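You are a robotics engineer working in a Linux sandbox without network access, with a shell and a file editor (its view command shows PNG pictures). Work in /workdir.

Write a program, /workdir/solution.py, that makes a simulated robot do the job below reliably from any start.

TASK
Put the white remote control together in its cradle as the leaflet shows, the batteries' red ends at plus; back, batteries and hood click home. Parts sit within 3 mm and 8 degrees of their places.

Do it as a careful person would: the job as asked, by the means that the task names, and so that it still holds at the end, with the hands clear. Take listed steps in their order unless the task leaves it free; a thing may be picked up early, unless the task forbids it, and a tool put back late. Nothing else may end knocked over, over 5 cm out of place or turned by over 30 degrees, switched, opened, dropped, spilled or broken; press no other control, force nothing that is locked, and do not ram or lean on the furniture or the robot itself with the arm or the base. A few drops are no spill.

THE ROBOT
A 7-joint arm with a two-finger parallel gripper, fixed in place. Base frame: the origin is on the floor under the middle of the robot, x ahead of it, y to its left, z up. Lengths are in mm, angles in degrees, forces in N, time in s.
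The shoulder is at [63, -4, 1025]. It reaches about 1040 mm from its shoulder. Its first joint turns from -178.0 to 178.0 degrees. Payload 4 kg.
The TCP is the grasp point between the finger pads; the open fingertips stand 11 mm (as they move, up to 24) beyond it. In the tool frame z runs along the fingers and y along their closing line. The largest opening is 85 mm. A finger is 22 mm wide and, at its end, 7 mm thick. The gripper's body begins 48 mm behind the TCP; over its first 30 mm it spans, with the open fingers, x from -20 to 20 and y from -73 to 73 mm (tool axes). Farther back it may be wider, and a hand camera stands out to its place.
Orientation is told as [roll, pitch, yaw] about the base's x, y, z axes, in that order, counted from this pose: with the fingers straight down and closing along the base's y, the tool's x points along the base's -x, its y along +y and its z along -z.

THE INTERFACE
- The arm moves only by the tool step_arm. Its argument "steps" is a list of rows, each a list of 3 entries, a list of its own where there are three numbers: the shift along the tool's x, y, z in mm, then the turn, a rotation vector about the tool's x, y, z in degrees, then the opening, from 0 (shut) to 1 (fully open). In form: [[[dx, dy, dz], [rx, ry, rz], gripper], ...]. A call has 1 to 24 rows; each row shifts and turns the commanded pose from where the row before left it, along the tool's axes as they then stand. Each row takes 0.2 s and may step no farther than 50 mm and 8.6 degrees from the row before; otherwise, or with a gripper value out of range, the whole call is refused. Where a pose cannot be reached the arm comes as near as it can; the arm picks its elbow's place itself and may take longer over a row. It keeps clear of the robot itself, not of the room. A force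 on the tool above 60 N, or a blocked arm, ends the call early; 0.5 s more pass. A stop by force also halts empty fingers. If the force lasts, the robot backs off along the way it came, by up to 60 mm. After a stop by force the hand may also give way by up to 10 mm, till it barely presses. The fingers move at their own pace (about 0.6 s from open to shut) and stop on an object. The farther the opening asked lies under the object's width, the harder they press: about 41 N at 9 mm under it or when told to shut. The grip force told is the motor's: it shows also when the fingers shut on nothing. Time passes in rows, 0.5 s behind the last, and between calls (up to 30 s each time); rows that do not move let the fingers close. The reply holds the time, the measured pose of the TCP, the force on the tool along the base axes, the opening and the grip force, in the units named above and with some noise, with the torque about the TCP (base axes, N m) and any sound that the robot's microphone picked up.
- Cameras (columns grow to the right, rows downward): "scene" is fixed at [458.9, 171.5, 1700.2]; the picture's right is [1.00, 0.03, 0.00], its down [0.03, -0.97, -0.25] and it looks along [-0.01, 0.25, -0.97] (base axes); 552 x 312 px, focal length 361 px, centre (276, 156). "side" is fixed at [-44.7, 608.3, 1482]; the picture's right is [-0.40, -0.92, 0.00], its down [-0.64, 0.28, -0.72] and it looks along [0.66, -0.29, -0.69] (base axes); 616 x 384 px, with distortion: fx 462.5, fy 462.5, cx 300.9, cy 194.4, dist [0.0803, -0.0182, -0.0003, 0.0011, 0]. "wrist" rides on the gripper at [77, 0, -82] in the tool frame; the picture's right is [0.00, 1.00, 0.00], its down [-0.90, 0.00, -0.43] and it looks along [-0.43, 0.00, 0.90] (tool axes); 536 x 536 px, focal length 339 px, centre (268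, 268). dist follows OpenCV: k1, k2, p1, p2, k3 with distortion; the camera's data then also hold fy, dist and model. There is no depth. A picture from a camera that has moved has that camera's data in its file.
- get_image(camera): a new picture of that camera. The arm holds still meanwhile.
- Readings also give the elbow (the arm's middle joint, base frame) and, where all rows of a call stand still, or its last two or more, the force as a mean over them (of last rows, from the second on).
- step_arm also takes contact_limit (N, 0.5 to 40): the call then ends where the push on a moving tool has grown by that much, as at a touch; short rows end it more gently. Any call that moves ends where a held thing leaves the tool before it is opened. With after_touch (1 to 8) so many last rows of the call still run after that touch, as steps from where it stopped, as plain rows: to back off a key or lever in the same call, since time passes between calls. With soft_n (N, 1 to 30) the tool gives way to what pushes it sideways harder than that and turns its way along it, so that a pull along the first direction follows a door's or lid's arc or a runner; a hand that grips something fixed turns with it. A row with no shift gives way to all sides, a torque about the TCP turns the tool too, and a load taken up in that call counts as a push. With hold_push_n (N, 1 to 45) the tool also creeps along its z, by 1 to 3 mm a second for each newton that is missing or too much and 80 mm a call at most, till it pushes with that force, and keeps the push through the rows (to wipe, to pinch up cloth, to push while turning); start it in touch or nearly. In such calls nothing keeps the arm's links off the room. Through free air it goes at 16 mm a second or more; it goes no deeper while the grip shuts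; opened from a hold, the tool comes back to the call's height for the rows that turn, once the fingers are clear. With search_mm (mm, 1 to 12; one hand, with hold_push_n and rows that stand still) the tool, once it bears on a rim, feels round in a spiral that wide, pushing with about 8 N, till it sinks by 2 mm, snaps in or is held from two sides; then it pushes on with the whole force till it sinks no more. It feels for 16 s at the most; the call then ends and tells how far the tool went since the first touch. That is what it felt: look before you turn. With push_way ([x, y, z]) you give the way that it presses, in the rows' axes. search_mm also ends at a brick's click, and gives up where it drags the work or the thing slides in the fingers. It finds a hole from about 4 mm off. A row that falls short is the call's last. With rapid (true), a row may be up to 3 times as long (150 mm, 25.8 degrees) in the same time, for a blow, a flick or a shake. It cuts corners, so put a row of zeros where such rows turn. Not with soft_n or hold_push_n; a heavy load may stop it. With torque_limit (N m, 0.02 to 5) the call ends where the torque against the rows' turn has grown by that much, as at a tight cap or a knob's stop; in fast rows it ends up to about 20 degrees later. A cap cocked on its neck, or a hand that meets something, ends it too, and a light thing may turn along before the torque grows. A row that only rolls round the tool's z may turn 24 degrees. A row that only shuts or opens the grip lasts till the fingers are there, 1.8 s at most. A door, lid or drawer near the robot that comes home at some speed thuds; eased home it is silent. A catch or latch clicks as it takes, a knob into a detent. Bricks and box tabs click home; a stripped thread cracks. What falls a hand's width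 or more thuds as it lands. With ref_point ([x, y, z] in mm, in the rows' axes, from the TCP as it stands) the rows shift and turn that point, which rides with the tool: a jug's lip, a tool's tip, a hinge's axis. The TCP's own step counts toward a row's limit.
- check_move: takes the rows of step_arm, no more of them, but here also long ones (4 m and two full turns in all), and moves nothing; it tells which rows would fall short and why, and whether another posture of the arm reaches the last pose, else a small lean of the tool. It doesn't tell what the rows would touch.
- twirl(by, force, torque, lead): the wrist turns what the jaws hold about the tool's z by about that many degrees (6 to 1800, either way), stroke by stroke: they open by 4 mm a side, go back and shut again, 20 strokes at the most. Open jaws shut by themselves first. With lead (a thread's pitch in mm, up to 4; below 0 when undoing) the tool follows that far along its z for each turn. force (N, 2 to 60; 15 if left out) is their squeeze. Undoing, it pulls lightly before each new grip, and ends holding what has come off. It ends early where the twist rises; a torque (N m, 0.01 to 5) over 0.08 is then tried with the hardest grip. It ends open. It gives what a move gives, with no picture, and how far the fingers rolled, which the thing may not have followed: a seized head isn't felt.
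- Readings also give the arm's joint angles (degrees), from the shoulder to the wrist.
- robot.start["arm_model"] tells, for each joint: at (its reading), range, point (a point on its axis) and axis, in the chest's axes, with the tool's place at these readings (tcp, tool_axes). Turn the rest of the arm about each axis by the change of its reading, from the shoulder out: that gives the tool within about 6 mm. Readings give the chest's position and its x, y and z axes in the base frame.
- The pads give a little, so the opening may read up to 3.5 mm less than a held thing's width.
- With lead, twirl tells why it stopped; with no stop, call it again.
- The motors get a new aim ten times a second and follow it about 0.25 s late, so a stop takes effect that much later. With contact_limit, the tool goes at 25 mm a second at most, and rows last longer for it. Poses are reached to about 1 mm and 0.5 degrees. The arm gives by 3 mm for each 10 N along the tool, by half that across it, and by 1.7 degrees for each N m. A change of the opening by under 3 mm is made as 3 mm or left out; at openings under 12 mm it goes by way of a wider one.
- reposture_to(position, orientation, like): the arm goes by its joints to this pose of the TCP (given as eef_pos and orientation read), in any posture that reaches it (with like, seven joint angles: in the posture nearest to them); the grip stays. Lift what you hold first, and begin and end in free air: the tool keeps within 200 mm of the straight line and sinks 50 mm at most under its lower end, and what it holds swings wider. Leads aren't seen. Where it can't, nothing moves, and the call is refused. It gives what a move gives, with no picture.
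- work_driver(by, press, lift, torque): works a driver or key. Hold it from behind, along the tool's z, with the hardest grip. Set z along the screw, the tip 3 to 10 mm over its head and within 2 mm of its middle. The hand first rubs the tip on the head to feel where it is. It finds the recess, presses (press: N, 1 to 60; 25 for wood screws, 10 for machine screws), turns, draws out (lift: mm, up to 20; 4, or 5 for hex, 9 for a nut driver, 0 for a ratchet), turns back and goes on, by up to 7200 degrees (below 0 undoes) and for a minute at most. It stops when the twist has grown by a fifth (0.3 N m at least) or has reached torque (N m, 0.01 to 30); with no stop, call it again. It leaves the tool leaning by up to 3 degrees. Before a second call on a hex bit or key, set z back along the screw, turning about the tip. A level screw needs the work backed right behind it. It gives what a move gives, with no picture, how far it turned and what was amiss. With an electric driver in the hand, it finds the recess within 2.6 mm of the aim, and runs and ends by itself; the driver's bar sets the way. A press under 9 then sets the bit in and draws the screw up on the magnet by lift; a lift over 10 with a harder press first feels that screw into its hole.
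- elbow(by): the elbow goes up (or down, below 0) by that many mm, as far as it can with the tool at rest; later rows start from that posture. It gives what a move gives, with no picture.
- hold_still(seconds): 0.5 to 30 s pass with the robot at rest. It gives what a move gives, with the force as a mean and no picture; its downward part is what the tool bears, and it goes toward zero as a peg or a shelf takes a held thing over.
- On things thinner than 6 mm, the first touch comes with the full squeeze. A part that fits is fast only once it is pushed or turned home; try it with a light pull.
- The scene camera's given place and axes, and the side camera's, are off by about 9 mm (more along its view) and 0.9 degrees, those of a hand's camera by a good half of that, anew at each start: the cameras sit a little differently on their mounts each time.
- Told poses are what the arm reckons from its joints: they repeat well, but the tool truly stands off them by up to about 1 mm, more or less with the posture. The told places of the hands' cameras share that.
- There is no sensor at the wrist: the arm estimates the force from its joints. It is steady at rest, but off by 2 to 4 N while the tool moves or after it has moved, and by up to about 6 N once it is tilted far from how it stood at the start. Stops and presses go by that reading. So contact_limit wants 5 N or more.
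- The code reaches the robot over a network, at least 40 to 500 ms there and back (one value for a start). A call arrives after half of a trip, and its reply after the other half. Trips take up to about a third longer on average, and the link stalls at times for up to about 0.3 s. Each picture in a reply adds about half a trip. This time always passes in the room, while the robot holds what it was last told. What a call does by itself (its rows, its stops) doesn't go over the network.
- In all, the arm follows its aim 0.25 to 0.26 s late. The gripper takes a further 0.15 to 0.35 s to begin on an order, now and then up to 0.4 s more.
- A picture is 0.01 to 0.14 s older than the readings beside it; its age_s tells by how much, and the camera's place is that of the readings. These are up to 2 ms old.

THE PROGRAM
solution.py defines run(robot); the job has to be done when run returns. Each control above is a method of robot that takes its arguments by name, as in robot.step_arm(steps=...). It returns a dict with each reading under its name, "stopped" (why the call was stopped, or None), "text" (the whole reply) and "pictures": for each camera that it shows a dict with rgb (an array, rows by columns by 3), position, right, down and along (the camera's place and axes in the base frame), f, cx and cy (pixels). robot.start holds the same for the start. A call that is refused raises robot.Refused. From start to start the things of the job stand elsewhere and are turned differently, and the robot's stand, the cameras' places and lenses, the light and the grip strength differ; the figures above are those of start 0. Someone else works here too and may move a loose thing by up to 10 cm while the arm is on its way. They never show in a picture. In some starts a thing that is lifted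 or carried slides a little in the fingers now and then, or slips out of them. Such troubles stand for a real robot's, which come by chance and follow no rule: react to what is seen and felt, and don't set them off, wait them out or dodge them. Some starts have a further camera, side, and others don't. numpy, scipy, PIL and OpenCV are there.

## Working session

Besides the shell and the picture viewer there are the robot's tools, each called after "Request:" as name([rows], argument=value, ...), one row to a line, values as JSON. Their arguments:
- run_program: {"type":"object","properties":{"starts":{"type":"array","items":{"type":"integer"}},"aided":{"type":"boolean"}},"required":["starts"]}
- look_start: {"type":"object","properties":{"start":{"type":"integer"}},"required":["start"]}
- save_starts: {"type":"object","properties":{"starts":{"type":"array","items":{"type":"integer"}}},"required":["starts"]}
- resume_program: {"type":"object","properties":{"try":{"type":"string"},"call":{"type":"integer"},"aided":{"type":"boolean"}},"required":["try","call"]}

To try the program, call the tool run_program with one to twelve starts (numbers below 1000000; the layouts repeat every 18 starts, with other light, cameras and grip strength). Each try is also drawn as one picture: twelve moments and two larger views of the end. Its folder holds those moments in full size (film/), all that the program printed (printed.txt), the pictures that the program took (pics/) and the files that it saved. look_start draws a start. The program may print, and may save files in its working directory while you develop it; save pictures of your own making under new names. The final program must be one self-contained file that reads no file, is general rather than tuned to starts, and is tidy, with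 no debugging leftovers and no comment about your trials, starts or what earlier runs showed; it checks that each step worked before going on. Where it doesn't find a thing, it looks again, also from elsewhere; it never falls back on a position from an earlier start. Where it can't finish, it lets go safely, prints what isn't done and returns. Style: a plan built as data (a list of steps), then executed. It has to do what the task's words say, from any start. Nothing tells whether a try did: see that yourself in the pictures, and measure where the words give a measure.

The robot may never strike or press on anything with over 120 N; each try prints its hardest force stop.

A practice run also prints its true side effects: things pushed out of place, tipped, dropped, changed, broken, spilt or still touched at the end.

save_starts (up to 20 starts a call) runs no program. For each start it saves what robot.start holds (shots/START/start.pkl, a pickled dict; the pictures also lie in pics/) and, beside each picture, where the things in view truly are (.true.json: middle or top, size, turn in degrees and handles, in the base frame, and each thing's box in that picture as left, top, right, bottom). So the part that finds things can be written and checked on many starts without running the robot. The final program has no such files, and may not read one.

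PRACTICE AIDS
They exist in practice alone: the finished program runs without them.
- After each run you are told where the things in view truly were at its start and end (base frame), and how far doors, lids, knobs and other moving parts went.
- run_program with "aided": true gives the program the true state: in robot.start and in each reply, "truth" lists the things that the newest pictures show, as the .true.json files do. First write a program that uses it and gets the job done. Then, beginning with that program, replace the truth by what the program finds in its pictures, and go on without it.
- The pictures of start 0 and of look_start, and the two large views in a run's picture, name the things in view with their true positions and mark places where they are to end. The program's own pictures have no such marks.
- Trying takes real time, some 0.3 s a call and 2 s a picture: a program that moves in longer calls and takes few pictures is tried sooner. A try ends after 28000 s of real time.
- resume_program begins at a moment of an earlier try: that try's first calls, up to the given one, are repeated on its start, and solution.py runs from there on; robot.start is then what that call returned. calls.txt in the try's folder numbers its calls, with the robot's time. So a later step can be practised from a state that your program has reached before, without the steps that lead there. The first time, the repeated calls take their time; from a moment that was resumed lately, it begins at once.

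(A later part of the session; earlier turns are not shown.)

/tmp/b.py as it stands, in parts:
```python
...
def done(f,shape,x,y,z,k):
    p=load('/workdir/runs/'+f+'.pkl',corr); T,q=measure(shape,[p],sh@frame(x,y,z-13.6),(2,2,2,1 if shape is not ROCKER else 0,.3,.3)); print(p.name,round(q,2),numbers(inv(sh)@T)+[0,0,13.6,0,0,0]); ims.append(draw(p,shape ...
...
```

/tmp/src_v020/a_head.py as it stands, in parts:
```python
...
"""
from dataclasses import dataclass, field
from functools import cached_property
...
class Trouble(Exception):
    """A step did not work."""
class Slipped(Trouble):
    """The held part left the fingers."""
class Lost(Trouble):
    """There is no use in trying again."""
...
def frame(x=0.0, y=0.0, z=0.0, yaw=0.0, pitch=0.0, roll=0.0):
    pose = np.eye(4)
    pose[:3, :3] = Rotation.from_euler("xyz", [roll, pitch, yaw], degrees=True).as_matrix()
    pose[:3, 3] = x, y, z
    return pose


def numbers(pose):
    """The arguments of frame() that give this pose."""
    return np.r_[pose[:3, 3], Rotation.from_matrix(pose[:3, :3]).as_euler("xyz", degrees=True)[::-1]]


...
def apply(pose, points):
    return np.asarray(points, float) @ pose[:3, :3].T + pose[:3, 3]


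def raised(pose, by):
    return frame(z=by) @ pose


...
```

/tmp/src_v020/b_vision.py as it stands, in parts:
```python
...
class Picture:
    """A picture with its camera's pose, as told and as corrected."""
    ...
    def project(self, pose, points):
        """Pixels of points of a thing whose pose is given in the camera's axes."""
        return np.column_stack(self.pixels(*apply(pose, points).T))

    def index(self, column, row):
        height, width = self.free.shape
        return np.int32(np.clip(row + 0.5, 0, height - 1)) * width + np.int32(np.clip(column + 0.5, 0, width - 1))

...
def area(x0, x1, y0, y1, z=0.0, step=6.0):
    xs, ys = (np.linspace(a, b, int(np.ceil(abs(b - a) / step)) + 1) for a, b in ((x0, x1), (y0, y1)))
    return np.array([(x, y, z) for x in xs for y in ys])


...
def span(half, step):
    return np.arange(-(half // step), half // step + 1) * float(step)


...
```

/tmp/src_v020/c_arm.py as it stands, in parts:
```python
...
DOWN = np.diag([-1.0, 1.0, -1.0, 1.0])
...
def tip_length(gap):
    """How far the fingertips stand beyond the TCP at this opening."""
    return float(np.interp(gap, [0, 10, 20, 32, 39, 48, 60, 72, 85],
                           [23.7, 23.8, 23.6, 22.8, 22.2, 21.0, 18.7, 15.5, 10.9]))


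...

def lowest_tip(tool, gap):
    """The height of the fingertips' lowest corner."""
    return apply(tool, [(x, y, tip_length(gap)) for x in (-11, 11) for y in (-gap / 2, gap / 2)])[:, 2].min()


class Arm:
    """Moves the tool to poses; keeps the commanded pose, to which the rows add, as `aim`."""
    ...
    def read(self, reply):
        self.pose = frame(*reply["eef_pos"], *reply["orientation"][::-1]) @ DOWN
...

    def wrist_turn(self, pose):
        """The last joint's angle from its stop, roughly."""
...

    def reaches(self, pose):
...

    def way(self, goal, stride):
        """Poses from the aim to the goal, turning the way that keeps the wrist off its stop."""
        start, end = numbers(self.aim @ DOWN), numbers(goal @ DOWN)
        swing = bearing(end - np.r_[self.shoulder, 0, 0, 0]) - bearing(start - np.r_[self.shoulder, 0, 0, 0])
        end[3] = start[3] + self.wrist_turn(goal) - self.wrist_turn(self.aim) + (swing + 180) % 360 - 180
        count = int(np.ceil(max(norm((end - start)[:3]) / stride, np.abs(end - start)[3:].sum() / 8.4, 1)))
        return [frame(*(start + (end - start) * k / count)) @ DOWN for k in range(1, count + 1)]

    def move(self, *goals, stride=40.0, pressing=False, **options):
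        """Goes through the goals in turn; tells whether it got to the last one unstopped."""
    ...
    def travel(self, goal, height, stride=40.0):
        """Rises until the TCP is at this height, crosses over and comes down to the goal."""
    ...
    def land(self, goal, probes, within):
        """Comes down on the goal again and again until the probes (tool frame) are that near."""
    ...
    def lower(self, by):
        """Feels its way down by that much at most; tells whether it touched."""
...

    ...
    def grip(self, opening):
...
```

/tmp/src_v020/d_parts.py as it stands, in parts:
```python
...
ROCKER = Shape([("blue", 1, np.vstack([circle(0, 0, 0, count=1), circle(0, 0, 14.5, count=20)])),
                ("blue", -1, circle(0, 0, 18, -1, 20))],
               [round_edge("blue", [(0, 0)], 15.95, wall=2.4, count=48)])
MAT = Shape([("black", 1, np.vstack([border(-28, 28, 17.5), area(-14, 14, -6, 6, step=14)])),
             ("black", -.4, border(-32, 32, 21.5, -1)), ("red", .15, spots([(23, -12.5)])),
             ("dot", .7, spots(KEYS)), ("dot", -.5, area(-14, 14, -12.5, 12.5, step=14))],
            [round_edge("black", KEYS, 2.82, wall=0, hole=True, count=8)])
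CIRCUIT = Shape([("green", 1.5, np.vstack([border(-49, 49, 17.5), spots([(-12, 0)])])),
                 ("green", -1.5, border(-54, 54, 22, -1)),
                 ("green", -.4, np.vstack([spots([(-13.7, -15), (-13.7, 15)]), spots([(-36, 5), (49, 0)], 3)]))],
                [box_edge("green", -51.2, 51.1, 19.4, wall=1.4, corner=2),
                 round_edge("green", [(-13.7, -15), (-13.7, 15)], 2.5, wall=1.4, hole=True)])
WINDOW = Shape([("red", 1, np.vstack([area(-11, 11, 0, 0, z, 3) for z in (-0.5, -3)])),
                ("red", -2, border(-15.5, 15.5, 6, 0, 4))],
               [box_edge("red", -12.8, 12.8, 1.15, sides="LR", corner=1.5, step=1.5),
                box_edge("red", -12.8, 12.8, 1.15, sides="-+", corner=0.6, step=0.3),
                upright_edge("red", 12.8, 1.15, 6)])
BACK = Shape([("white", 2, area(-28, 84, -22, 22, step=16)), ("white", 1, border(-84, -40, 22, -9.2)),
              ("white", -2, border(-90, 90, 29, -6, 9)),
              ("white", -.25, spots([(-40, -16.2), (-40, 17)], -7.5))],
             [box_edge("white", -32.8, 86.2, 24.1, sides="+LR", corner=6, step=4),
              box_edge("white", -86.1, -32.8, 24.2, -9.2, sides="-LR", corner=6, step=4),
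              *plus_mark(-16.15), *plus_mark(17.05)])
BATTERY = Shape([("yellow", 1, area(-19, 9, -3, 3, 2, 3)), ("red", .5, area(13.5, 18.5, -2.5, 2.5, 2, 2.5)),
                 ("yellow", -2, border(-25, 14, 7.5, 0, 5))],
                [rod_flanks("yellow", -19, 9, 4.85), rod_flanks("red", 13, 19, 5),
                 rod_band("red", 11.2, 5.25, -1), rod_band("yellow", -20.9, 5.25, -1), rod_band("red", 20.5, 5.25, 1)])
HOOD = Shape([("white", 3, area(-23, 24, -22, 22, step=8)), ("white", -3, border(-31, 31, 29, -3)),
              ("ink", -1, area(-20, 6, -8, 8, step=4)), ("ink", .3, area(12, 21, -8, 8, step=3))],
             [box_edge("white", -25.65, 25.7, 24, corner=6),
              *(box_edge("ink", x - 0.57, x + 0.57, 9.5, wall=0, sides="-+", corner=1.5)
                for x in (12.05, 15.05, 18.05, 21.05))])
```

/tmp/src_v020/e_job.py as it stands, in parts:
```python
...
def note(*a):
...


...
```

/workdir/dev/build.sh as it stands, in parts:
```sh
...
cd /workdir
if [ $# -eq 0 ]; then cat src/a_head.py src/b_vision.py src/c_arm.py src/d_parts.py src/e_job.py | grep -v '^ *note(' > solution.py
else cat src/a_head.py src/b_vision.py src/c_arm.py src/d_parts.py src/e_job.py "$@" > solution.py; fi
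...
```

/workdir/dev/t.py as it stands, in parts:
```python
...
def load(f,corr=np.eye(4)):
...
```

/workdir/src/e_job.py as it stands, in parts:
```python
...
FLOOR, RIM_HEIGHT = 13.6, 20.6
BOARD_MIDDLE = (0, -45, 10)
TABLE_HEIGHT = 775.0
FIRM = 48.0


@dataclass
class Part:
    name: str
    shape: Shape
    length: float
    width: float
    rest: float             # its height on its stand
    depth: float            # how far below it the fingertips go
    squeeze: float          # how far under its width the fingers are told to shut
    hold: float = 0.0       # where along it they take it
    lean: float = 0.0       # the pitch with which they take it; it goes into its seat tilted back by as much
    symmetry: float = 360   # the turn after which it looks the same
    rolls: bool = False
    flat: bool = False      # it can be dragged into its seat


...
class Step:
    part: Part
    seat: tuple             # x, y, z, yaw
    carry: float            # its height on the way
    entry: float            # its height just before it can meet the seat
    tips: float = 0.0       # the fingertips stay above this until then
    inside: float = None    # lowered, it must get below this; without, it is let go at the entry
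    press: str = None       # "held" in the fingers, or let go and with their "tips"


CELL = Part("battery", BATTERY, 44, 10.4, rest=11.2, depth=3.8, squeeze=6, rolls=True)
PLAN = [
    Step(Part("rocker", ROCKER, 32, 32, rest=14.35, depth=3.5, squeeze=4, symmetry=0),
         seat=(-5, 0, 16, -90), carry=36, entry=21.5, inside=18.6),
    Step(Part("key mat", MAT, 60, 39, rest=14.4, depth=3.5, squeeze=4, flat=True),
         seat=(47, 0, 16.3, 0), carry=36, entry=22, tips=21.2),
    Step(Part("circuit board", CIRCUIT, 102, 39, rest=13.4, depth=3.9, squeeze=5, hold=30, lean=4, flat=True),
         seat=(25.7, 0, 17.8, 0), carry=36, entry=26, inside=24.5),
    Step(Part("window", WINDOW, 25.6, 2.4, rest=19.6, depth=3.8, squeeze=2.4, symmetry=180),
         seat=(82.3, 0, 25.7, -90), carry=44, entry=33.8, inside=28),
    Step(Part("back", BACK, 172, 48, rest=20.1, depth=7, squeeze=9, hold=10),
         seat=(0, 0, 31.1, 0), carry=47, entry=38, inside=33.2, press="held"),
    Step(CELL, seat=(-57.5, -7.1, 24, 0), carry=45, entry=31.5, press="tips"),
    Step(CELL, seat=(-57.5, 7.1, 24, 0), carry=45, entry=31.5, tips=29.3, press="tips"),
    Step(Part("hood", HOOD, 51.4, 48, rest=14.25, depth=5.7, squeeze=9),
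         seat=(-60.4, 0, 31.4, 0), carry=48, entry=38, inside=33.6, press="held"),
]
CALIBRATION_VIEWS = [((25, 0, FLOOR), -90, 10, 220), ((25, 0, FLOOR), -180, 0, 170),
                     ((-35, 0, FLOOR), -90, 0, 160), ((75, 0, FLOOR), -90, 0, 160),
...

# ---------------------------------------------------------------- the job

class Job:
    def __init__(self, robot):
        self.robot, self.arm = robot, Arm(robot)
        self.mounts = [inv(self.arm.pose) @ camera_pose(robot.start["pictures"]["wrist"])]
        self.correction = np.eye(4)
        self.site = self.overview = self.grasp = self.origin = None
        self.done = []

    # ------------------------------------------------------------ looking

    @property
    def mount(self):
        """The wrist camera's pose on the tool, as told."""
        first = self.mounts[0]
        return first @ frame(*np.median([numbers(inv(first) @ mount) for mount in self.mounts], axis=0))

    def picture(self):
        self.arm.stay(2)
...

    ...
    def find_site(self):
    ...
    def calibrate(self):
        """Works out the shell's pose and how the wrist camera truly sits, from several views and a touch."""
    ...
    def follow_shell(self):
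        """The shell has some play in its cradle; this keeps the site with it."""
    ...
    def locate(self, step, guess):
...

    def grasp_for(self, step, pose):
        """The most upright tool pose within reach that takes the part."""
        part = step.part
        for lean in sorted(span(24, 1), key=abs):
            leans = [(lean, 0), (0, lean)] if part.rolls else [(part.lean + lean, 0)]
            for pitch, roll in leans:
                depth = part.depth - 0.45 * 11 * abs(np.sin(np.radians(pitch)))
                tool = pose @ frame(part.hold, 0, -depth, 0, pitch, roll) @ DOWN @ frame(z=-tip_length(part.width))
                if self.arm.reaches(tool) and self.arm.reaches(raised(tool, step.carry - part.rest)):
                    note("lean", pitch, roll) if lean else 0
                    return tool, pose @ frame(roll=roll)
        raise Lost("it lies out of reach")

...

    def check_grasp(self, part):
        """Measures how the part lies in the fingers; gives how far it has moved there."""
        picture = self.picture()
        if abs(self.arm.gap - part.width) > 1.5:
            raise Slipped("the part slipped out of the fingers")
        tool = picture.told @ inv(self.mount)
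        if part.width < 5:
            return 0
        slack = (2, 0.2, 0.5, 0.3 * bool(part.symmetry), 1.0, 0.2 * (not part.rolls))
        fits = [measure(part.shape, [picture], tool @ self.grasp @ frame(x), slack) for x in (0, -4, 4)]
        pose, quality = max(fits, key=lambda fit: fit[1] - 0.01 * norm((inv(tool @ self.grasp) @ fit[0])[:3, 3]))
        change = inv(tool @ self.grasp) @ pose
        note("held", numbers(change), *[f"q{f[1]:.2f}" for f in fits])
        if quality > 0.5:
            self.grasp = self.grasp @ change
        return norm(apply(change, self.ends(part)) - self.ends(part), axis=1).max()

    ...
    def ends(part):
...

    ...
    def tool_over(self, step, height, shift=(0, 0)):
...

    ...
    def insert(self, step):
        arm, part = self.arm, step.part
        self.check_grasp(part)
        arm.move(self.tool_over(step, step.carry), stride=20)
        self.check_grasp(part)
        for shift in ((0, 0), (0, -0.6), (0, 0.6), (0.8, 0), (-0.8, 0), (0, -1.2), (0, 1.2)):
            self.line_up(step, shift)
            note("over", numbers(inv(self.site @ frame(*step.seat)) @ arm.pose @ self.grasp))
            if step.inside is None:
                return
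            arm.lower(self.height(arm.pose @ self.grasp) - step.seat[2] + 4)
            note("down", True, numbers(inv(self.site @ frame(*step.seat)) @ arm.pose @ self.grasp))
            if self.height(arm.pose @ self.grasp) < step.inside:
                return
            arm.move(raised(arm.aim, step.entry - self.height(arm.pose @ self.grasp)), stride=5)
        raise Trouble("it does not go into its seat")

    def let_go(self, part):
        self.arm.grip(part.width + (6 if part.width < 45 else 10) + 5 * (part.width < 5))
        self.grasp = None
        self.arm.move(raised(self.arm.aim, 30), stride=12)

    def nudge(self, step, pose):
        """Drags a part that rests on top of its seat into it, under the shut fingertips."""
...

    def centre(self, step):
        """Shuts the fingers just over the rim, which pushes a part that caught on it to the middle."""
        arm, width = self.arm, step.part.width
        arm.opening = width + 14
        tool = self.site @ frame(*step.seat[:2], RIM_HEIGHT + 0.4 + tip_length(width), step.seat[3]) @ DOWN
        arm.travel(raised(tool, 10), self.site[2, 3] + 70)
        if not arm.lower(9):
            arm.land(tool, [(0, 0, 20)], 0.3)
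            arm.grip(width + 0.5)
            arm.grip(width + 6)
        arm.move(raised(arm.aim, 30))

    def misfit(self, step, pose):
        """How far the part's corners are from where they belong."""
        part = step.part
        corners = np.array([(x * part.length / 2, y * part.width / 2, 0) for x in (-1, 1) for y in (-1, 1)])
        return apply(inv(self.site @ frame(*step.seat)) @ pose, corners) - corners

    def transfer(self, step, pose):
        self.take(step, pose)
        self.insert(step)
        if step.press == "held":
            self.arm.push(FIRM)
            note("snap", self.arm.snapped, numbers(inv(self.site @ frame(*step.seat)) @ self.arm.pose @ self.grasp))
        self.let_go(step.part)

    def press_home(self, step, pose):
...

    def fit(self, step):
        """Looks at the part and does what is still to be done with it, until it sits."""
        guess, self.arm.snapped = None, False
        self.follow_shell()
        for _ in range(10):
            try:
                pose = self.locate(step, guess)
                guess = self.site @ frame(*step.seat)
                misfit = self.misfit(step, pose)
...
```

View /tmp/a.png

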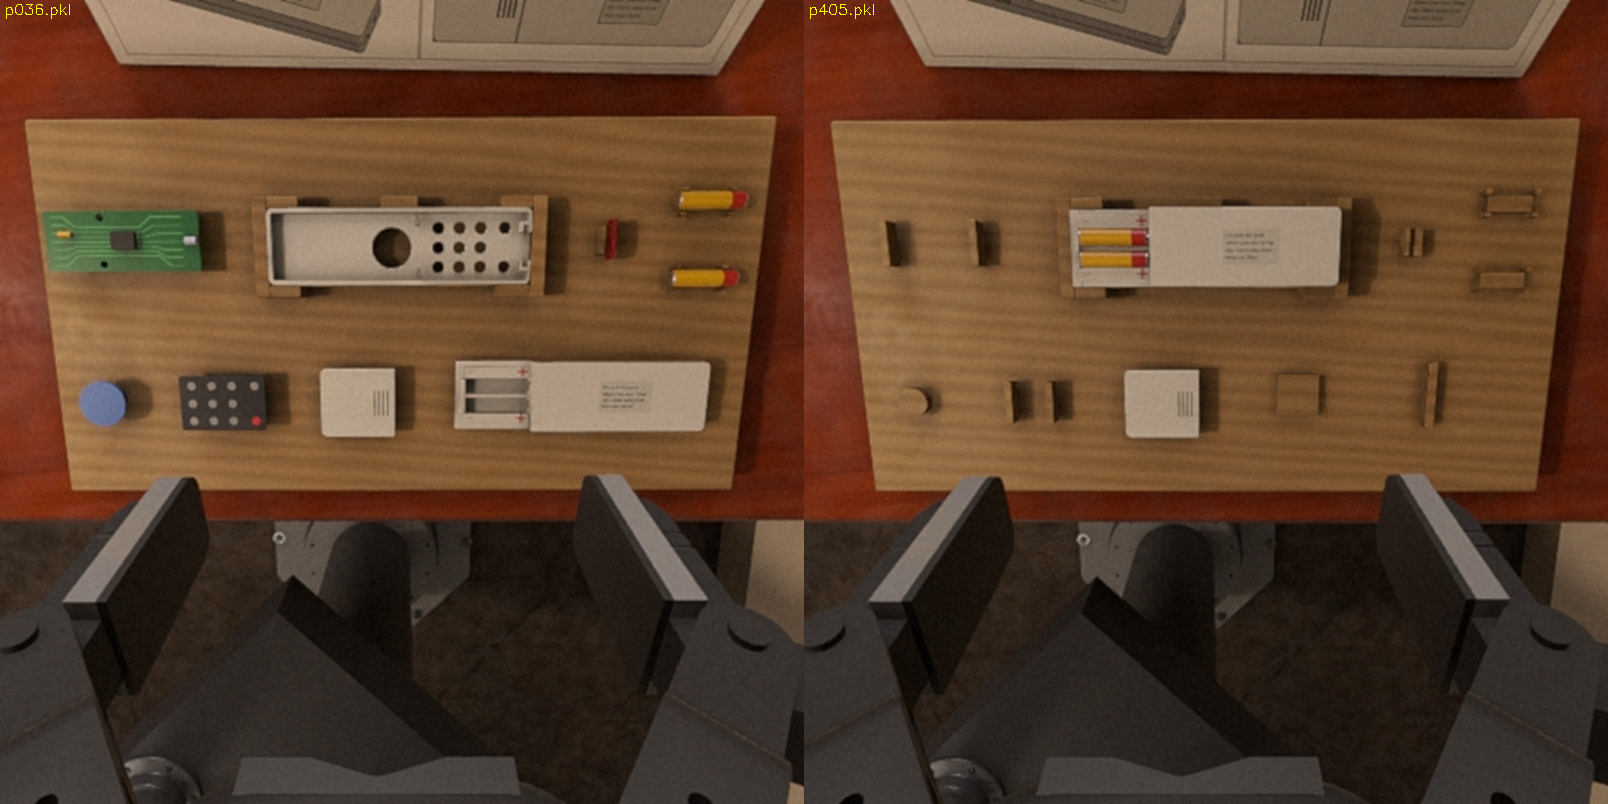

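View /tmp/b.png

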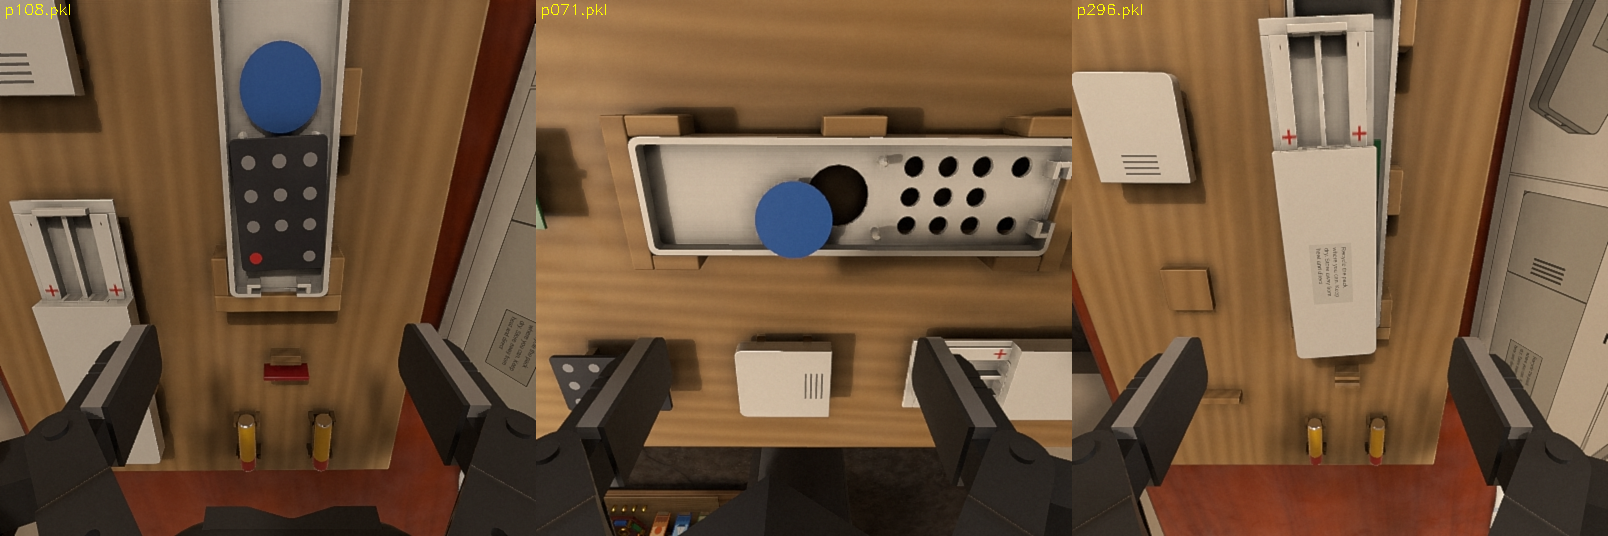

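```bash
cd /workdir && sed -n 160,174p runs/021_start1003/calls.txt; python3 - <<'E'
exec(open('dev/t.py').read())
st=pickle.load(open('runs/021_start1003/start.pkl','rb'))
m=st['arm_model']; print({k:np.round(v,1).tolist() for k,v in m.items()})
class R: start=st
a=Arm(R); print(a.shoulder,a.reach,a.hand)
for f in sorted(glob.glob('runs/021_start1003/p1[56]*.pkl')):
    r=pickle.load(open(f,'rb')); t=r['tool']; print(f[-8:],numbers(inv(r['site'])@t@DOWN), norm(apply(t,[0,0,-a.hand])-a.shoulder), a.wrist_turn(t))
E
tail -3 runs/021_start1003/log.txt
```

```text
160 229.7 s get_image
161 231.7 s step_arm
162 233.0 s step_arm
163 233.4 s get_image
164 236.8 s step_arm
165 238.7 s step_arm
166 239.9 s step_arm
167 240.3 s get_image
168 241.5 s step_arm
169 243.4 s step_arm
170 244.4 s step_arm
171 246.9 s step_arm
172 248.0 s step_arm
173 250.4 s step_arm
[171|247]    ! out of reach, approached as far as the arm can: row 3 (row 3: joint 4 at its end (1 is at the shoulder); short [0.8, -0.5, 1.0]
[173|250]    ! out of reach, approached as far as the arm can: row 2 (row 2: joint 4 at its end (1 is at the shoulder); short [1.6, -0.1, -1.4]
[173|250] cpu 3.33Traceback (most recent call last):
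  File "<stdin>", line 3, in <module>
    return _wrapfunc(a, 'round', decimals=decimals, out=out)
    return _wrapit(obj, method, *args, **kwds)
    result = getattr(arr, method)(*args, **kwds)
numpy._core._exceptions._UFuncOutputCastingError: Cannot cast ufunc 'multiply' output from dtype('float64') to dtype('bool') with casting rule 'same_kind'
```

```bash
cd /workdir && python3 - <<'E'
exec(open('dev/t.py').read())
st=pickle.load(open('runs/021_start1003/start.pkl','rb'))
m=st['arm_model']; print({k:np.round(np.array(v,float),1).tolist() for k,v in m.items()}); print(st['chest position'])
class R: start=st
a=Arm(R); print(a.shoulder,a.reach,a.hand)
for f in sorted(glob.glob('runs/021_start1003/p1[56]*.pkl')):
    r=pickle.load(open(f,'rb')); t=r['tool']; print(f[-8:],numbers(inv(r['site'])@t@DOWN), norm(apply(t,[0,0,-a.hand])-a.shoulder), a.wrist_turn(t))
# largest stretch over all pictures
for d in sorted(glob.glob('runs/02[01]_start*')):
    st=pickle.load(open(d+'/start.pkl','rb'))
    class R: start=st
    a=Arm(R); s=[norm(apply(pickle.load(open(f,'rb'))['tool'],[0,0,-a.hand])-a.shoulder) for f in sorted(glob.glob(d+'/p*.pkl'))]
    print(d[5:],round(a.reach),round(max(s)),round(min(s)),end=' | ')
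E
```

```text
{'at': [55.9, 16.5, -2.1, 87.0, 0.6, 76.5, 121.9], 'range': [[-175.0, 175.0], [-126.0, 126.0], [-175.0, 175.0], [2.0, 145.0], [-175.0, 175.0], [-117.0, 117.0], [-175.0, 175.0]], 'point': [[60.0, 0.0, -128.4], [64.4, -3.0, 0.0], [103.3, 42.9, 201.7], [131.4, 95.8, 403.5], [233.3, 271.2, 355.0], [287.6, 358.7, 330.3], [287.5, 358.8, 162.8]], 'axis': [[0.0, 0.0, 1.0], [-0.8, 0.6, 0.0], [-0.2, -0.2, -1.0], [-0.8, 0.5, 0.0], [-0.5, -0.8, 0.2], [-0.8, 0.5, -0.0], [-0.0, -0.0, 1.0]], 'slides': [0.0, 0.0, 0.0, 0.0, 0.0, 0.0, 0.0], 'tcp': [287.5, 358.8, 20.8], 'tool_axes': [[-1.0, 0.0, -0.0], [0.0, 1.0, 0.0], [0.0, 0.0, -1.0]]}
[0.1, 0.0, 1025.1]
[  60.1    0.  1025.1] 725.2290936640011 309.50003231017604
p154.pkl [ 46.53 -35.99  71.63 -90.09   0.1    0.1 ] 661.9001924678251 168.60265680639304
p157.pkl [83.16 -0.35 70.83  0.01 -0.1   0.1 ] 690.280260737557 262.3290361598155
p160.pkl [ -0.66 -26.68 104.23 -89.89   0.2   -0.2 ] 687.5122443625789 164.99447668137861
p163.pkl [ -0.32 -86.36 265.03 -89.8   14.9    0.1 ] 620.9792818593995 163.6850367497801
p167.pkl [-178.25  -30.17   61.23  -90.1     0.1    -9.9 ] 717.3396291690697 151.1988101385732
020_start0 725 724 549 | 020_start10 725 718 526 | 020_start101 725 695 521 | 020_start13 725 728 521 | 020_start15 725 650 475 | 020_start16 725 725 531 | 020_start17 725 605 428 | 020_start202 725 608 429 | 020_start8 725 717 500 | 020_start9 725 607 429 | 021_start1001 725 695 521 | 021_start1002 725 671 448 | 021_start1003 725 717 538 | 021_start1004 725 724 520 | 021_start1005 725 651 475 | 021_start1006 725 724 513 | 021_start1007 725 565 473 | 021_start1008 725 723 516 | 021_start1009 725 652 450 | 021_start1010 725 627 401 | 021_start1011 725 725 553 | 021_start1012 725 607 403 | 
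```

View /workdir/runs/021_start1003/film.png

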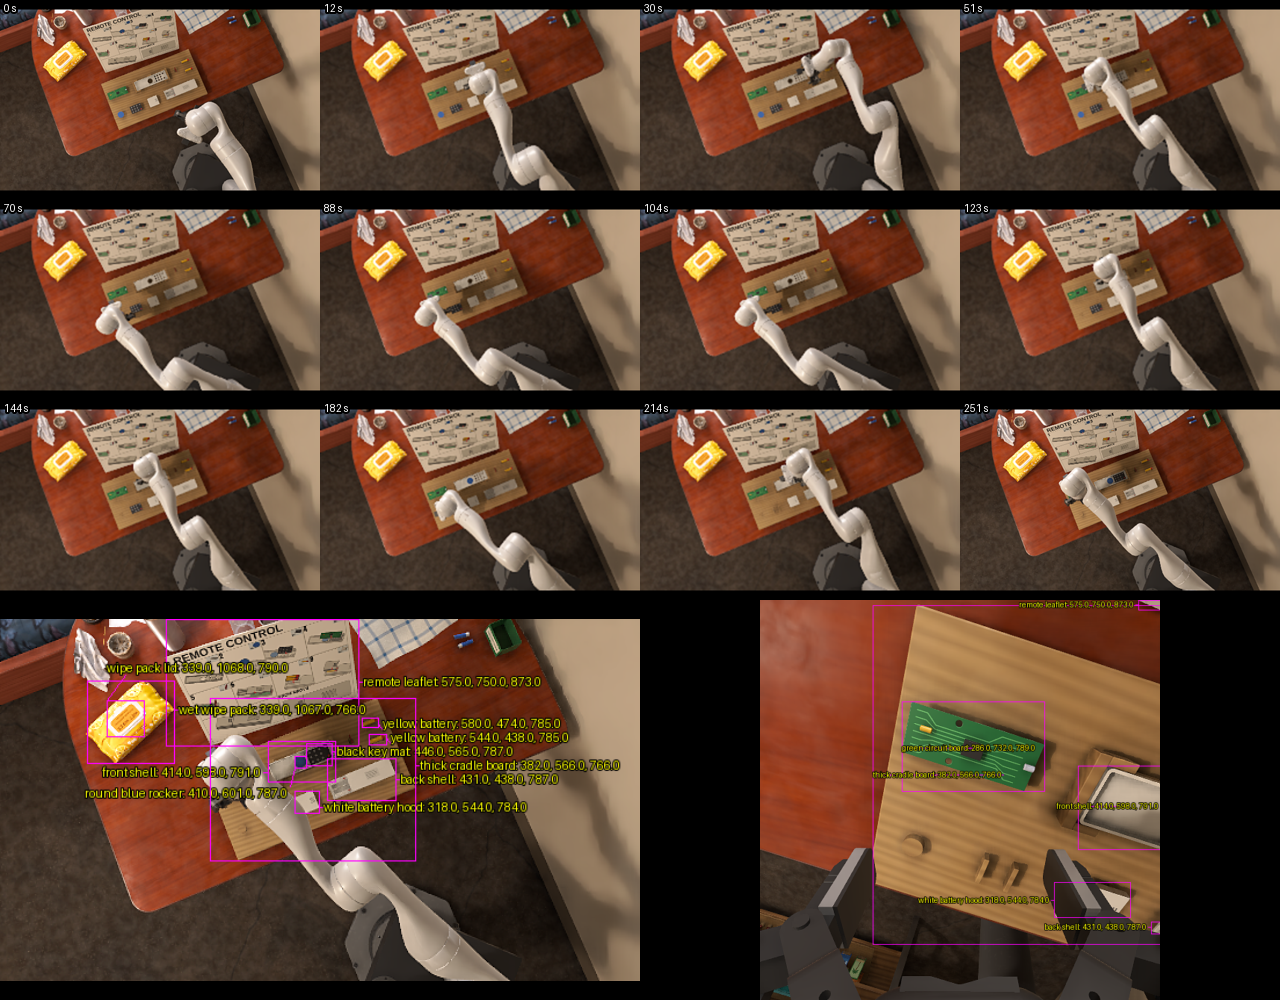

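```bash
cd /workdir && python3 - <<'E'
exec(open('dev/t.py').read())
def ortho(f,z,x0,x1,y0,y1,k=6,ref=None):
    r=pickle.load(open(f,'rb')); R=pickle.load(open(ref,'rb')) if ref else r
    d=r['pictures']['wrist']; p=Picture(d,R['corr'])
    X,Y=np.meshgrid(np.arange(x0,x1,1/k),np.arange(y1,y0,-1/k))
    q=p.project(inv(p.camera)@R['site'],np.c_[X.ravel(),Y.ravel(),np.full(X.size,z)]).astype('f').reshape(*X.shape,2)
    im=cv2.remap(np.ascontiguousarray(d['rgb'][:,:,::-1]),q[...,0],q[...,1],cv2.INTER_CUBIC)
    for x in range(x0,x1,10): cv2.line(im,((x-x0)*k,0),((x-x0)*k,10),(0,255,255)); cv2.putText(im,str(x),((x-x0)*k-10,22),0,.4,(0,255,255))
    for y in range(y0,y1,10): cv2.line(im,(0,(y1-y)*k),(10,(y1-y)*k),(0,255,255)); cv2.putText(im,str(y),(12,(y1-y)*k+4),0,.4,(0,255,255))
    return im
d='runs/021_start1010/'
n=[int(l[1:].split('|')[0]) for l in open(d+'log.txt') if 'follow' in l]
cv2.imwrite('/tmp/a.png',np.vstack([ortho(d+f'p{n[0]:03d}.pkl',18.6,-110,110,-40,40),ortho(d+f'p{n[4]:03d}.pkl',18.6,-110,110,-40,40),ortho(d+f'p{n[6]:03d}.pkl',22,-110,110,-40,40)]))
E
```

```text
(no output)
```

View /tmp/a.png

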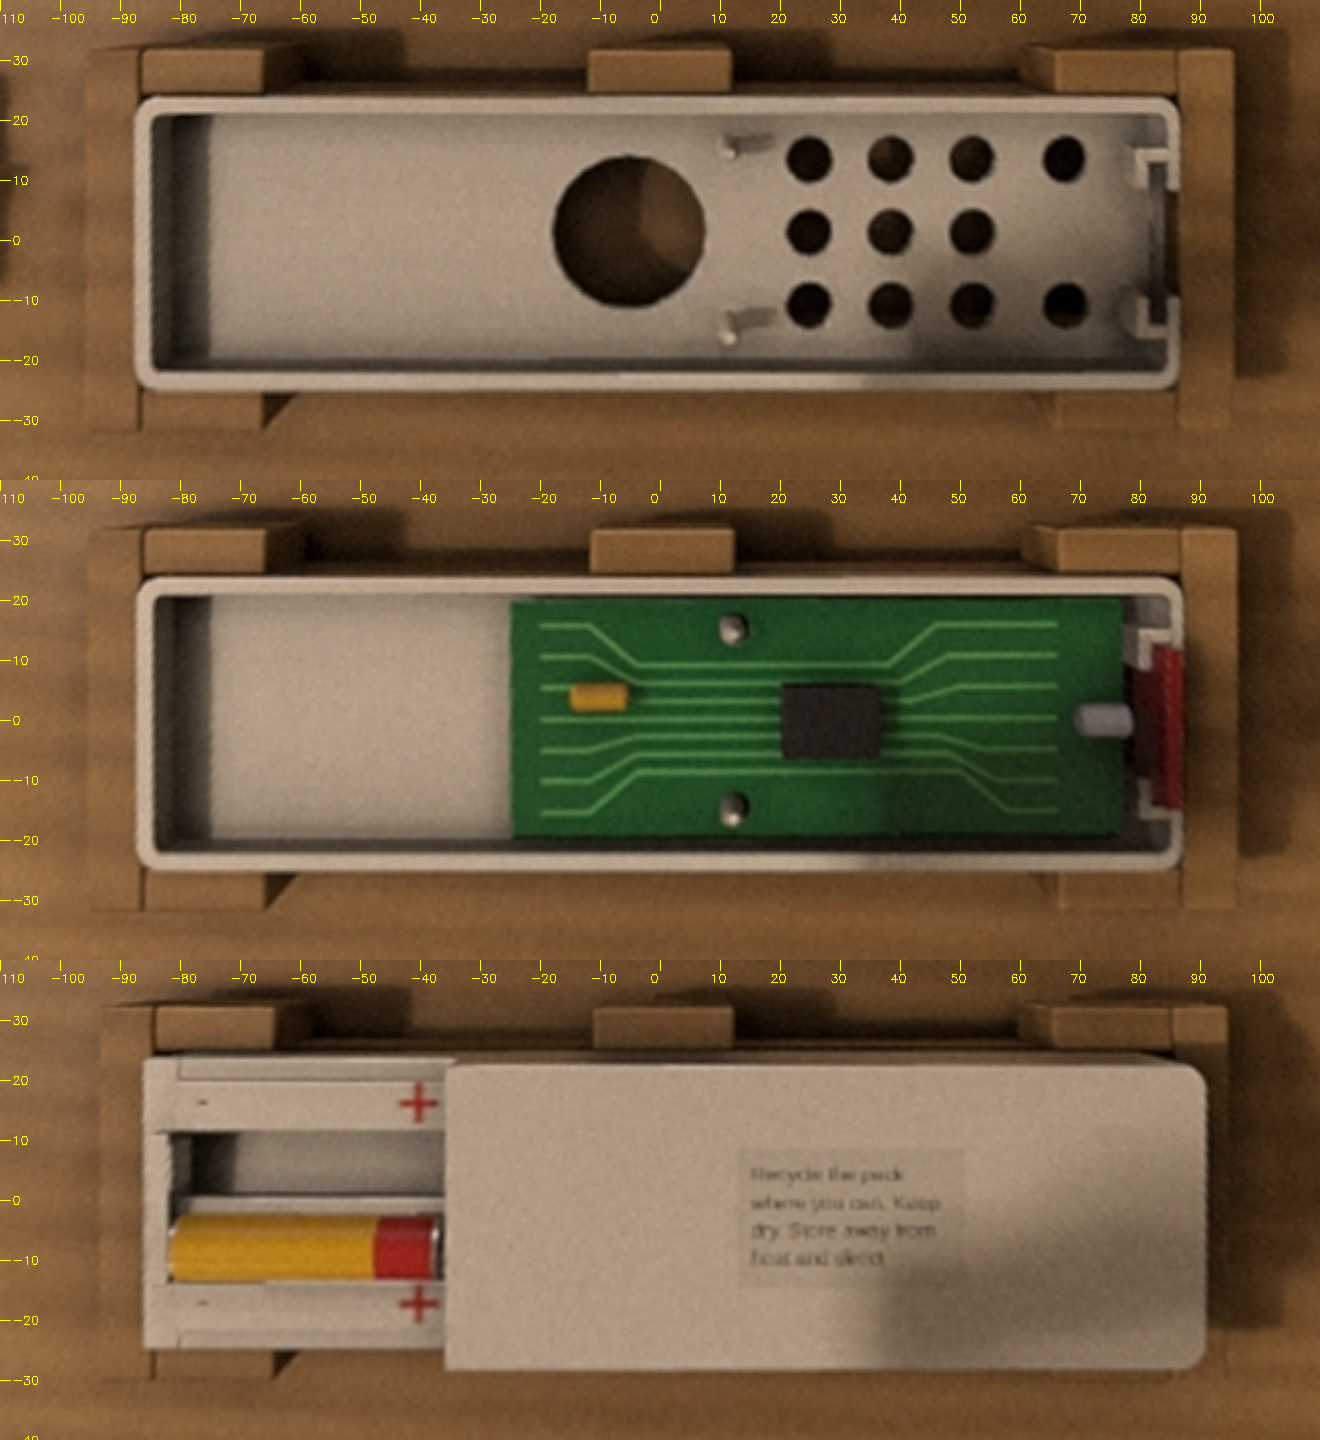

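```bash
cd /workdir && cp -r src /tmp/src_v021 && python3 - <<'E'
s=open('src/c_arm.py').read()
def rep(a,b,cnt=1):
    global s
    assert s.count(a)>=1,a
    s=s.replace(a,b,cnt)
rep('''    def way(self, goal, stride):''','''    def drawn_in(self, pose):
        """The pose, brought nearer to the shoulder if the arm is too short for it."""
        wrist = apply(pose, [0, 0, -self.hand]) - self.shoulder
        share = np.sqrt(max((self.reach + 4) ** 2 - wrist[2] ** 2, 0)) / norm(wrist[:2])
        return frame(*wrist[:2] * min(share - 1, 0)) @ pose

    def way(self, goal, stride):''')
rep('''        return [frame(*(start + (end - start) * k / count)) @ DOWN for k in range(1, count + 1)]''',
'''        return [self.drawn_in(frame(*(start + (end - start) * k / count)) @ DOWN) for k in range(1, count + 1)]''')
rep('''def lowest_tip(tool, gap):''','''def soles(width):
    """Points, in the tool frame, that the fingertips sweep as they shut on a thing this wide."""
    sole = area(-11.5, 11.5, width / 2 + 0.5, width / 2 + 11, tip_length(width), 2.4)
    return np.vstack([sole, sole * [1, -1, 1]])


def lowest_tip(tool, gap):''')
s=s.rstrip('\n')+'\n\n'
open('src/c_arm.py','w').write(s)

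s=open('src/e_job.py').read()
rep('''FIRM = 48.0

''','''FIRM = 48.0

# The board, the shell with its pins and the cradle, as boxes: x from and to, y from and to, top.
FIXTURES = [(-250, 250, -175, 85, 0), (-86, 86, -24, 24, FLOOR),
            (-86, 86, -24.5, -21.5, RIM_HEIGHT), (-86, 86, 21.5, 24.5, RIM_HEIGHT),
            (-86.5, -83.5, -24, 24, RIM_HEIGHT), (79, 86.5, -24, 24, RIM_HEIGHT),
            (10, 14, -17, -13, 22), (10, 14, 13, 17, 22),
            (-95, -86, -32, 32, 18.6), (-95, -66, -32, -24, 18.6), (-95, -66, 24, 32, 18.6),
            (86, 95, -32, 32, 18.6), (66, 95, -32, -24, 18.6), (66, 95, 24, 32, 18.6), (-12, 12, 24, 32, 18.6)]

''')
rep('''    symmetry: float = 360   # the turn after which it looks the same
''','''    leeway: float = 10.0    # held farther than this from there, it cannot be fitted
    symmetry: float = 360   # the turn after which it looks the same
    turns: float = 180      # the turn from one way of taking it to the next
''')
rep('''    press: str = None       # "held" in the fingers, or let go and with their "tips"

''','''    press: str = None       # "held" in the fingers, or let go and with their "tips"
    fills: tuple = None     # the box that it adds to the fixtures


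@dataclass
class Grasp:
    cost: float
    tool: np.ndarray
    pose: np.ndarray        # the part's
    width: float
    depth: float
    usual: bool             # the part can be fitted from it

''')
a=s.index('CELL = Part('); b=s.index('CALIBRATION_VIEWS =')
s=s[:a]+'''CELL = Part("battery", BATTERY, 44, 10.4, rest=11.2, depth=3.8, squeeze=6, rolls=True)
PLAN = [
    Step(Part("rocker", ROCKER, 32, 32, rest=14.35, depth=3.5, squeeze=4, symmetry=0, turns=30, flat=True),
         seat=(-5, 0, 16, -90), carry=36, entry=21.5, inside=18.6, fills=(-21, 11, -16, 16, 16.3)),
    Step(Part("key mat", MAT, 60, 39, rest=14.4, depth=3.5, squeeze=4, leeway=25, turns=90, flat=True),
         seat=(47, 0, 16.3, 0), carry=36, entry=22, tips=21.2, fills=(17, 77, -20, 20, 16.3)),
    Step(Part("circuit board", CIRCUIT, 102, 39, rest=13.4, depth=3.9, squeeze=5, hold=30, lean=4, flat=True),
         seat=(25.7, 0, 17.8, 0), carry=36, entry=26, inside=24.5, fills=(-25, 77, -20, 20, 17.8)),
    Step(Part("window", WINDOW, 25.6, 2.4, rest=19.6, depth=3.8, squeeze=2.4, symmetry=180),
         seat=(82.3, 0, 25.7, -90), carry=44, entry=33.8, inside=28, fills=(81, 84, -13, 13, 25.7)),
    Step(Part("back", BACK, 172, 48, rest=20.1, depth=7, squeeze=9, hold=10, leeway=30),
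         seat=(0, 0, 31.1, 0), carry=47, entry=38, inside=33.2, press="held", fills=(-33, 86, -24, 24, 31.1)),
    Step(CELL, seat=(-57.5, -7.1, 24, 0), carry=45, entry=31.5, press="tips", fills=(-80, -35, -12, -2, 29)),
    Step(CELL, seat=(-57.5, 7.1, 24, 0), carry=45, entry=31.5, tips=29.3, press="tips", fills=(-80, -35, 2, 12, 29)),
    Step(Part("hood", HOOD, 51.4, 48, rest=14.25, depth=5.7, squeeze=9, turns=90),
         seat=(-60.4, 0, 31.4, 0), carry=48, entry=38, inside=33.6, press="held"),
]
'''+s[b:]
rep('''# ---------------------------------------------------------------- the job
''','''# ---------------------------------------------------------------- the job

def ways_to_take(part):
    """Tuples of cost, turn, hold, pitch, roll, width and whether it is a usual way; the cheapest first."""
    ways = []
    for turn in np.arange(0, 360, part.turns):
        across = bool(part.symmetry and turn % 180)
        length, width = (part.width, part.length) if across else (part.length, part.width)
        sense = round(np.cos(np.radians(turn)))
        for hold in span(length / 2 - 7, 2.5):
            aside = abs(hold - sense * part.hold)
            usual = not across and aside <= part.leeway
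            cost = 0.1 * aside + bool(turn) + 4 * (not usual)
            for lean in span(24, 2):
                leans = [(sense * part.lean + lean, 0)] + [(0, lean)] * part.rolls
                ways += [(cost + 0.3 * abs(lean), turn, hold, pitch, roll, width, usual) for pitch, roll in leans]
    return sorted(ways)

''')
rep('''        self.site = self.overview = self.grasp = self.origin = None
        self.done = []''','''        self.site = self.overview = None
        self.stand = None       # where the step's part lay at first
        self.grasp = None       # the held part's pose in the tool frame
        self.tried = []         # the tool poses with which the step's part could not be taken
        self.done = []''')
a=s.index('    def grasp_for('); b=s.index('    def check_grasp(')
s=s[:a]+'''    def clearance(self, points):
        """How far the points stay above the fixtures and the fitted parts."""
        x, y, z = apply(inv(self.site), points).T
        x0, x1, y0, y1, top = np.array(FIXTURES + [step.fills for step in self.done]).T[..., None]
        return np.where((x0 < x) & (x < x1) & (y0 < y) & (y < y1), z - top, z + BOARD_THICKNESS).min()

    def choose_grasp(self, step, pose):
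        """The best way to take the part that is within reach and leaves the fingers room, or None."""
        part, best = step.part, None
        for cost, turn, hold, pitch, roll, width, usual in ways_to_take(part):
            if best and cost >= best.cost:
                break
            turned = pose @ frame(yaw=turn, roll=roll)
            tips = turned @ frame(hold, 0, 5 * abs(np.sin(np.radians(pitch))) - part.depth, 0, pitch) @ DOWN
            tool = tips @ frame(z=-tip_length(width))
            short = max(0.0, 0.25 - self.clearance(apply(tool, soles(width))))
            tool, depth = raised(tool, short), part.depth - short
            cost += short + 8 * max(0.0, min(part.depth, 4) - depth)
            cost += 6 * sum(norm(numbers(inv(tool) @ other) / [7, 7, 7, 20, 20, 20]) < 1 for other in self.tried)
            if depth > 1 and (not best or cost < best.cost) and self.arm.reaches(raised(tool, 22)):
                held = turned if part.symmetry < 360 else turned @ frame(yaw=-turn)
                best = Grasp(cost, tool, held, width, depth, usual)
        return best

    def take(self, step, grasp):
        arm, part, tool = self.arm, step.part, grasp.tool
        note("take", numbers(inv(grasp.pose) @ tool @ frame(z=tip_length(grasp.width)) @ DOWN), grasp.cost, grasp.depth, grasp.usual)
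        self.tried.append(tool)
        arm.opening = grasp.width + 7
        arm.travel(raised(tool, grasp.depth + 8), self.site[2, 3] + 65)
        if arm.lower(grasp.depth + 6):
            raise Trouble("the fingers met something on their way down")
        for chances in (2, 1, 0):
            arm.land(tool, [(0, 0, 20)], 0.22)
            arm.grip(grasp.width - part.squeeze)
            x, y, rise, _, pitch, _ = numbers(inv(grasp.tool @ DOWN) @ arm.pose @ DOWN)
            note("grip", numbers(inv(grasp.tool @ DOWN) @ arm.pose @ DOWN), arm.gap)
            if abs(arm.gap - grasp.width) > 1.5 or max(abs(y), rise) > 1.8:
                raise Trouble("the fingers did not close on it")
            if rise < max(0.5, grasp.depth - 3) or not chances:
                break
            arm.grip(grasp.width + 7)
            tool = raised(grasp.tool, -0.4 * rise)
        self.grasp = inv(grasp.tool @ DOWN @ frame(x, 0, rise, 0, pitch) @ DOWN) @ grasp.pose
        self.width, arm.snapped = grasp.width, False
        lowest = apply(grasp.pose, self.ends(part))[:, 2].min() - self.site[2, 3]
        arm.move(raised(arm.aim, max(step.carry - lowest, 12)), stride=12)
        self.check_grasp(part)
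        self.tried.clear()

'''+s[b:]
rep('''        if abs(self.arm.gap - part.width) > 1.5:
            raise Slipped("the part slipped out of the fingers")
        tool = picture.told @ inv(self.mount)
        if part.width < 5:
            return 0
''','''        if abs(self.arm.gap - self.width) > 1.5:
            raise Slipped("the part slipped out of the fingers")
        if self.width != part.width or part.width < 5:
            return 0
        tool = picture.told @ inv(self.mount)
''')
rep('''        self.check_grasp(part)
        arm.move(self.tool_over(step, step.carry), stride=20)''','''        arm.move(self.tool_over(step, step.carry), stride=20)''')
rep('''    def let_go(self, part):
        self.arm.grip(part.width + (6 if part.width < 45 else 10) + 5 * (part.width < 5))
        self.grasp = None
        self.arm.move(raised(self.arm.aim, 30), stride=12)
''','''    def let_go(self):
        self.grasp = None
        self.arm.grip(max(1.1 * self.arm.gap + 4, 13.5))
        self.arm.move(raised(self.arm.aim, 30), stride=12)

    def put_back(self):
        tool = self.stand @ inv(self.grasp)
        self.arm.travel(raised(tool, 10), tool[2, 3] + 30, stride=20)
        self.arm.land(raised(tool, 7), [self.grasp[:3, 3]], 0.3)
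        self.arm.lower(10)
        self.let_go()
''')
rep('''    def transfer(self, step, pose):
        self.take(step, pose)
        self.insert(step)
''','''    def transfer(self, step, grasp):
        self.take(step, grasp)
        if not grasp.usual:
            return self.put_back()
        self.insert(step)
''')
rep('self.let_go(step.part)','self.let_go()')
a=s.index('    def fit(self'); 
s=s[:a]+'''    def advance(self, step, pose, moves):
        """Does what the part, lying like this, needs next; tells whether it sits already."""
        part, misfit = step.part, self.misfit(step, pose)
        aside, above = np.abs(misfit[:, :2]).max(), misfit[:, 2].max()
        if aside < 2.5 and above < 2.5 and (not step.press or self.arm.snapped or moves.count("press") > 2):
            return True
        if step.press and aside < 2.5 and above < (8 if step.press == "tips" else 3):
            moves.append("press")
            self.press_home(step, pose)
            return False
        grasp = self.choose_grasp(step, pose)
        good = grasp and grasp.depth > 3 and grasp.usual
        inside = (np.abs(numbers(inv(self.site) @ pose)[:2]) < (84, 16)).all()
        if part.flat and inside and (not grasp or moves[-2:] != ["nudge"] * 2 and (aside < 8 or not good)):
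            moves.append("nudge")
            if part.symmetry and step.seat[2] + above > RIM_HEIGHT + 1.5 and np.abs(misfit[:, 1]).max() > 2:
                self.centre(step, pose)
            else:
                self.nudge(step, pose)
        elif grasp:
            moves.append("transfer")
            self.transfer(step, grasp)
        else:
            raise Lost("the fingers cannot get at it")
        return False

    def fit(self, step):
        """Looks at the part and does what is still to be done with it, until it sits."""
        self.stand, self.tried, self.arm.snapped = None, [], False
        guess, moves = None, []
        self.follow_shell()
        for _ in range(14):
            try:
                pose = self.locate(step, guess)
                self.stand = pose if self.stand is None else self.stand
                if self.advance(step, pose, moves):
                    return
                guess = self.site @ frame(*step.seat)
            except Lost:
                raise
            except Trouble as trouble:
                print(f"{step.part.name}: {trouble}; looking again")
                note("TROUBLE", trouble)
                self.withdraw()
                guess = None
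        raise Lost("it does not sit in its place")

    def withdraw(self):
        """Puts back what the fingers hold, opens them and lifts them clear."""
        if self.grasp is not None and abs(self.arm.gap - self.width) < 1.5:
            with suppress(Trouble):
                return self.put_back()
        with suppress(Trouble):
            self.let_go()


def run(robot):
    job = Job(robot)
    try:
        job.find_site()
        job.calibrate()
        for step in PLAN:
            note("==", step.part.name)
            job.fit(step)
            job.done.append(step)
        print("The remote control is put together.")
    except (Trouble, robot.Refused) as trouble:
        print(f"Stopped: {trouble}. Not done:", ", ".join(step.part.name for step in PLAN[len(job.done):]))
    job.withdraw()
'''
rep('''    def centre(self, step):''','''    def centre(self, step, pose):''')
rep('''        tool = self.site @ frame(*step.seat[:2], RIM_HEIGHT + 0.4 + tip_length(width), step.seat[3]) @ DOWN
''','''        along = numbers(inv(self.site) @ pose)[0]
        tool = self.site @ frame(along, 0, RIM_HEIGHT + 0.4 + tip_length(width), step.seat[3]) @ DOWN
''')
rep('TABLE_HEIGHT = 775.0','BOARD_HEIGHT, BOARD_THICKNESS = 775.0, 35.0')
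s=s.replace('TABLE_HEIGHT','BOARD_HEIGHT')
rep('''        self.tried = []         #''','''        self.width = 0.0        # its size between the fingers
        self.tried = []         #''')
rep('''        return apply(inv(self.site @ frame(*step.seat)) @ pose, corners) - corners''','''        return apply(inv(self.site @ frame(*step.seat)) @ pose, corners) - corners''')
open('src/e_job.py','w').write(s)
s=open('src/a_head.py').read()
rep('from dataclasses import','from contextlib import suppress\nfrom dataclasses import')
open('src/a_head.py','w').write(s)
E
grep -n "def nudge" -A16 src/e_job.py
```

```text
383:    def nudge(self, step, pose):
384-        """Drags a part that rests on top of its seat into it, under the shut fingertips."""
385-        arm = self.arm
386-        x, y, z, yaw = numbers(inv(self.site) @ pose)[:4]
387-        self.touch((x, y), z + 7, 11)
388-        start = raised(arm.aim, -2)
389-        turn = (step.seat[3] - yaw + 180) % 360 - 180
390-        shift = self.site[:3, :2] @ np.subtract(step.seat[:2], (x, y))
391-        goal = frame(*1.2 * shift) @ start @ frame(yaw=-turn)
392-        rounds = [frame(*offset) @ goal for offset in circle(0, 0, 1.2, count=8)]
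393-        arm.move(start, goal, *rounds, goal, stride=0.6, pressing=True)
394-        note("nudged", arm.force, numbers(inv(self.site) @ arm.pose @ DOWN))
395-        arm.move(raised(arm.aim, 30))
396-
397-    def centre(self, step, pose):
398-        """Shuts the fingers just over the rim, which pushes a part that caught on it to the middle."""
399-        arm, width = self.arm, step.part.width
```

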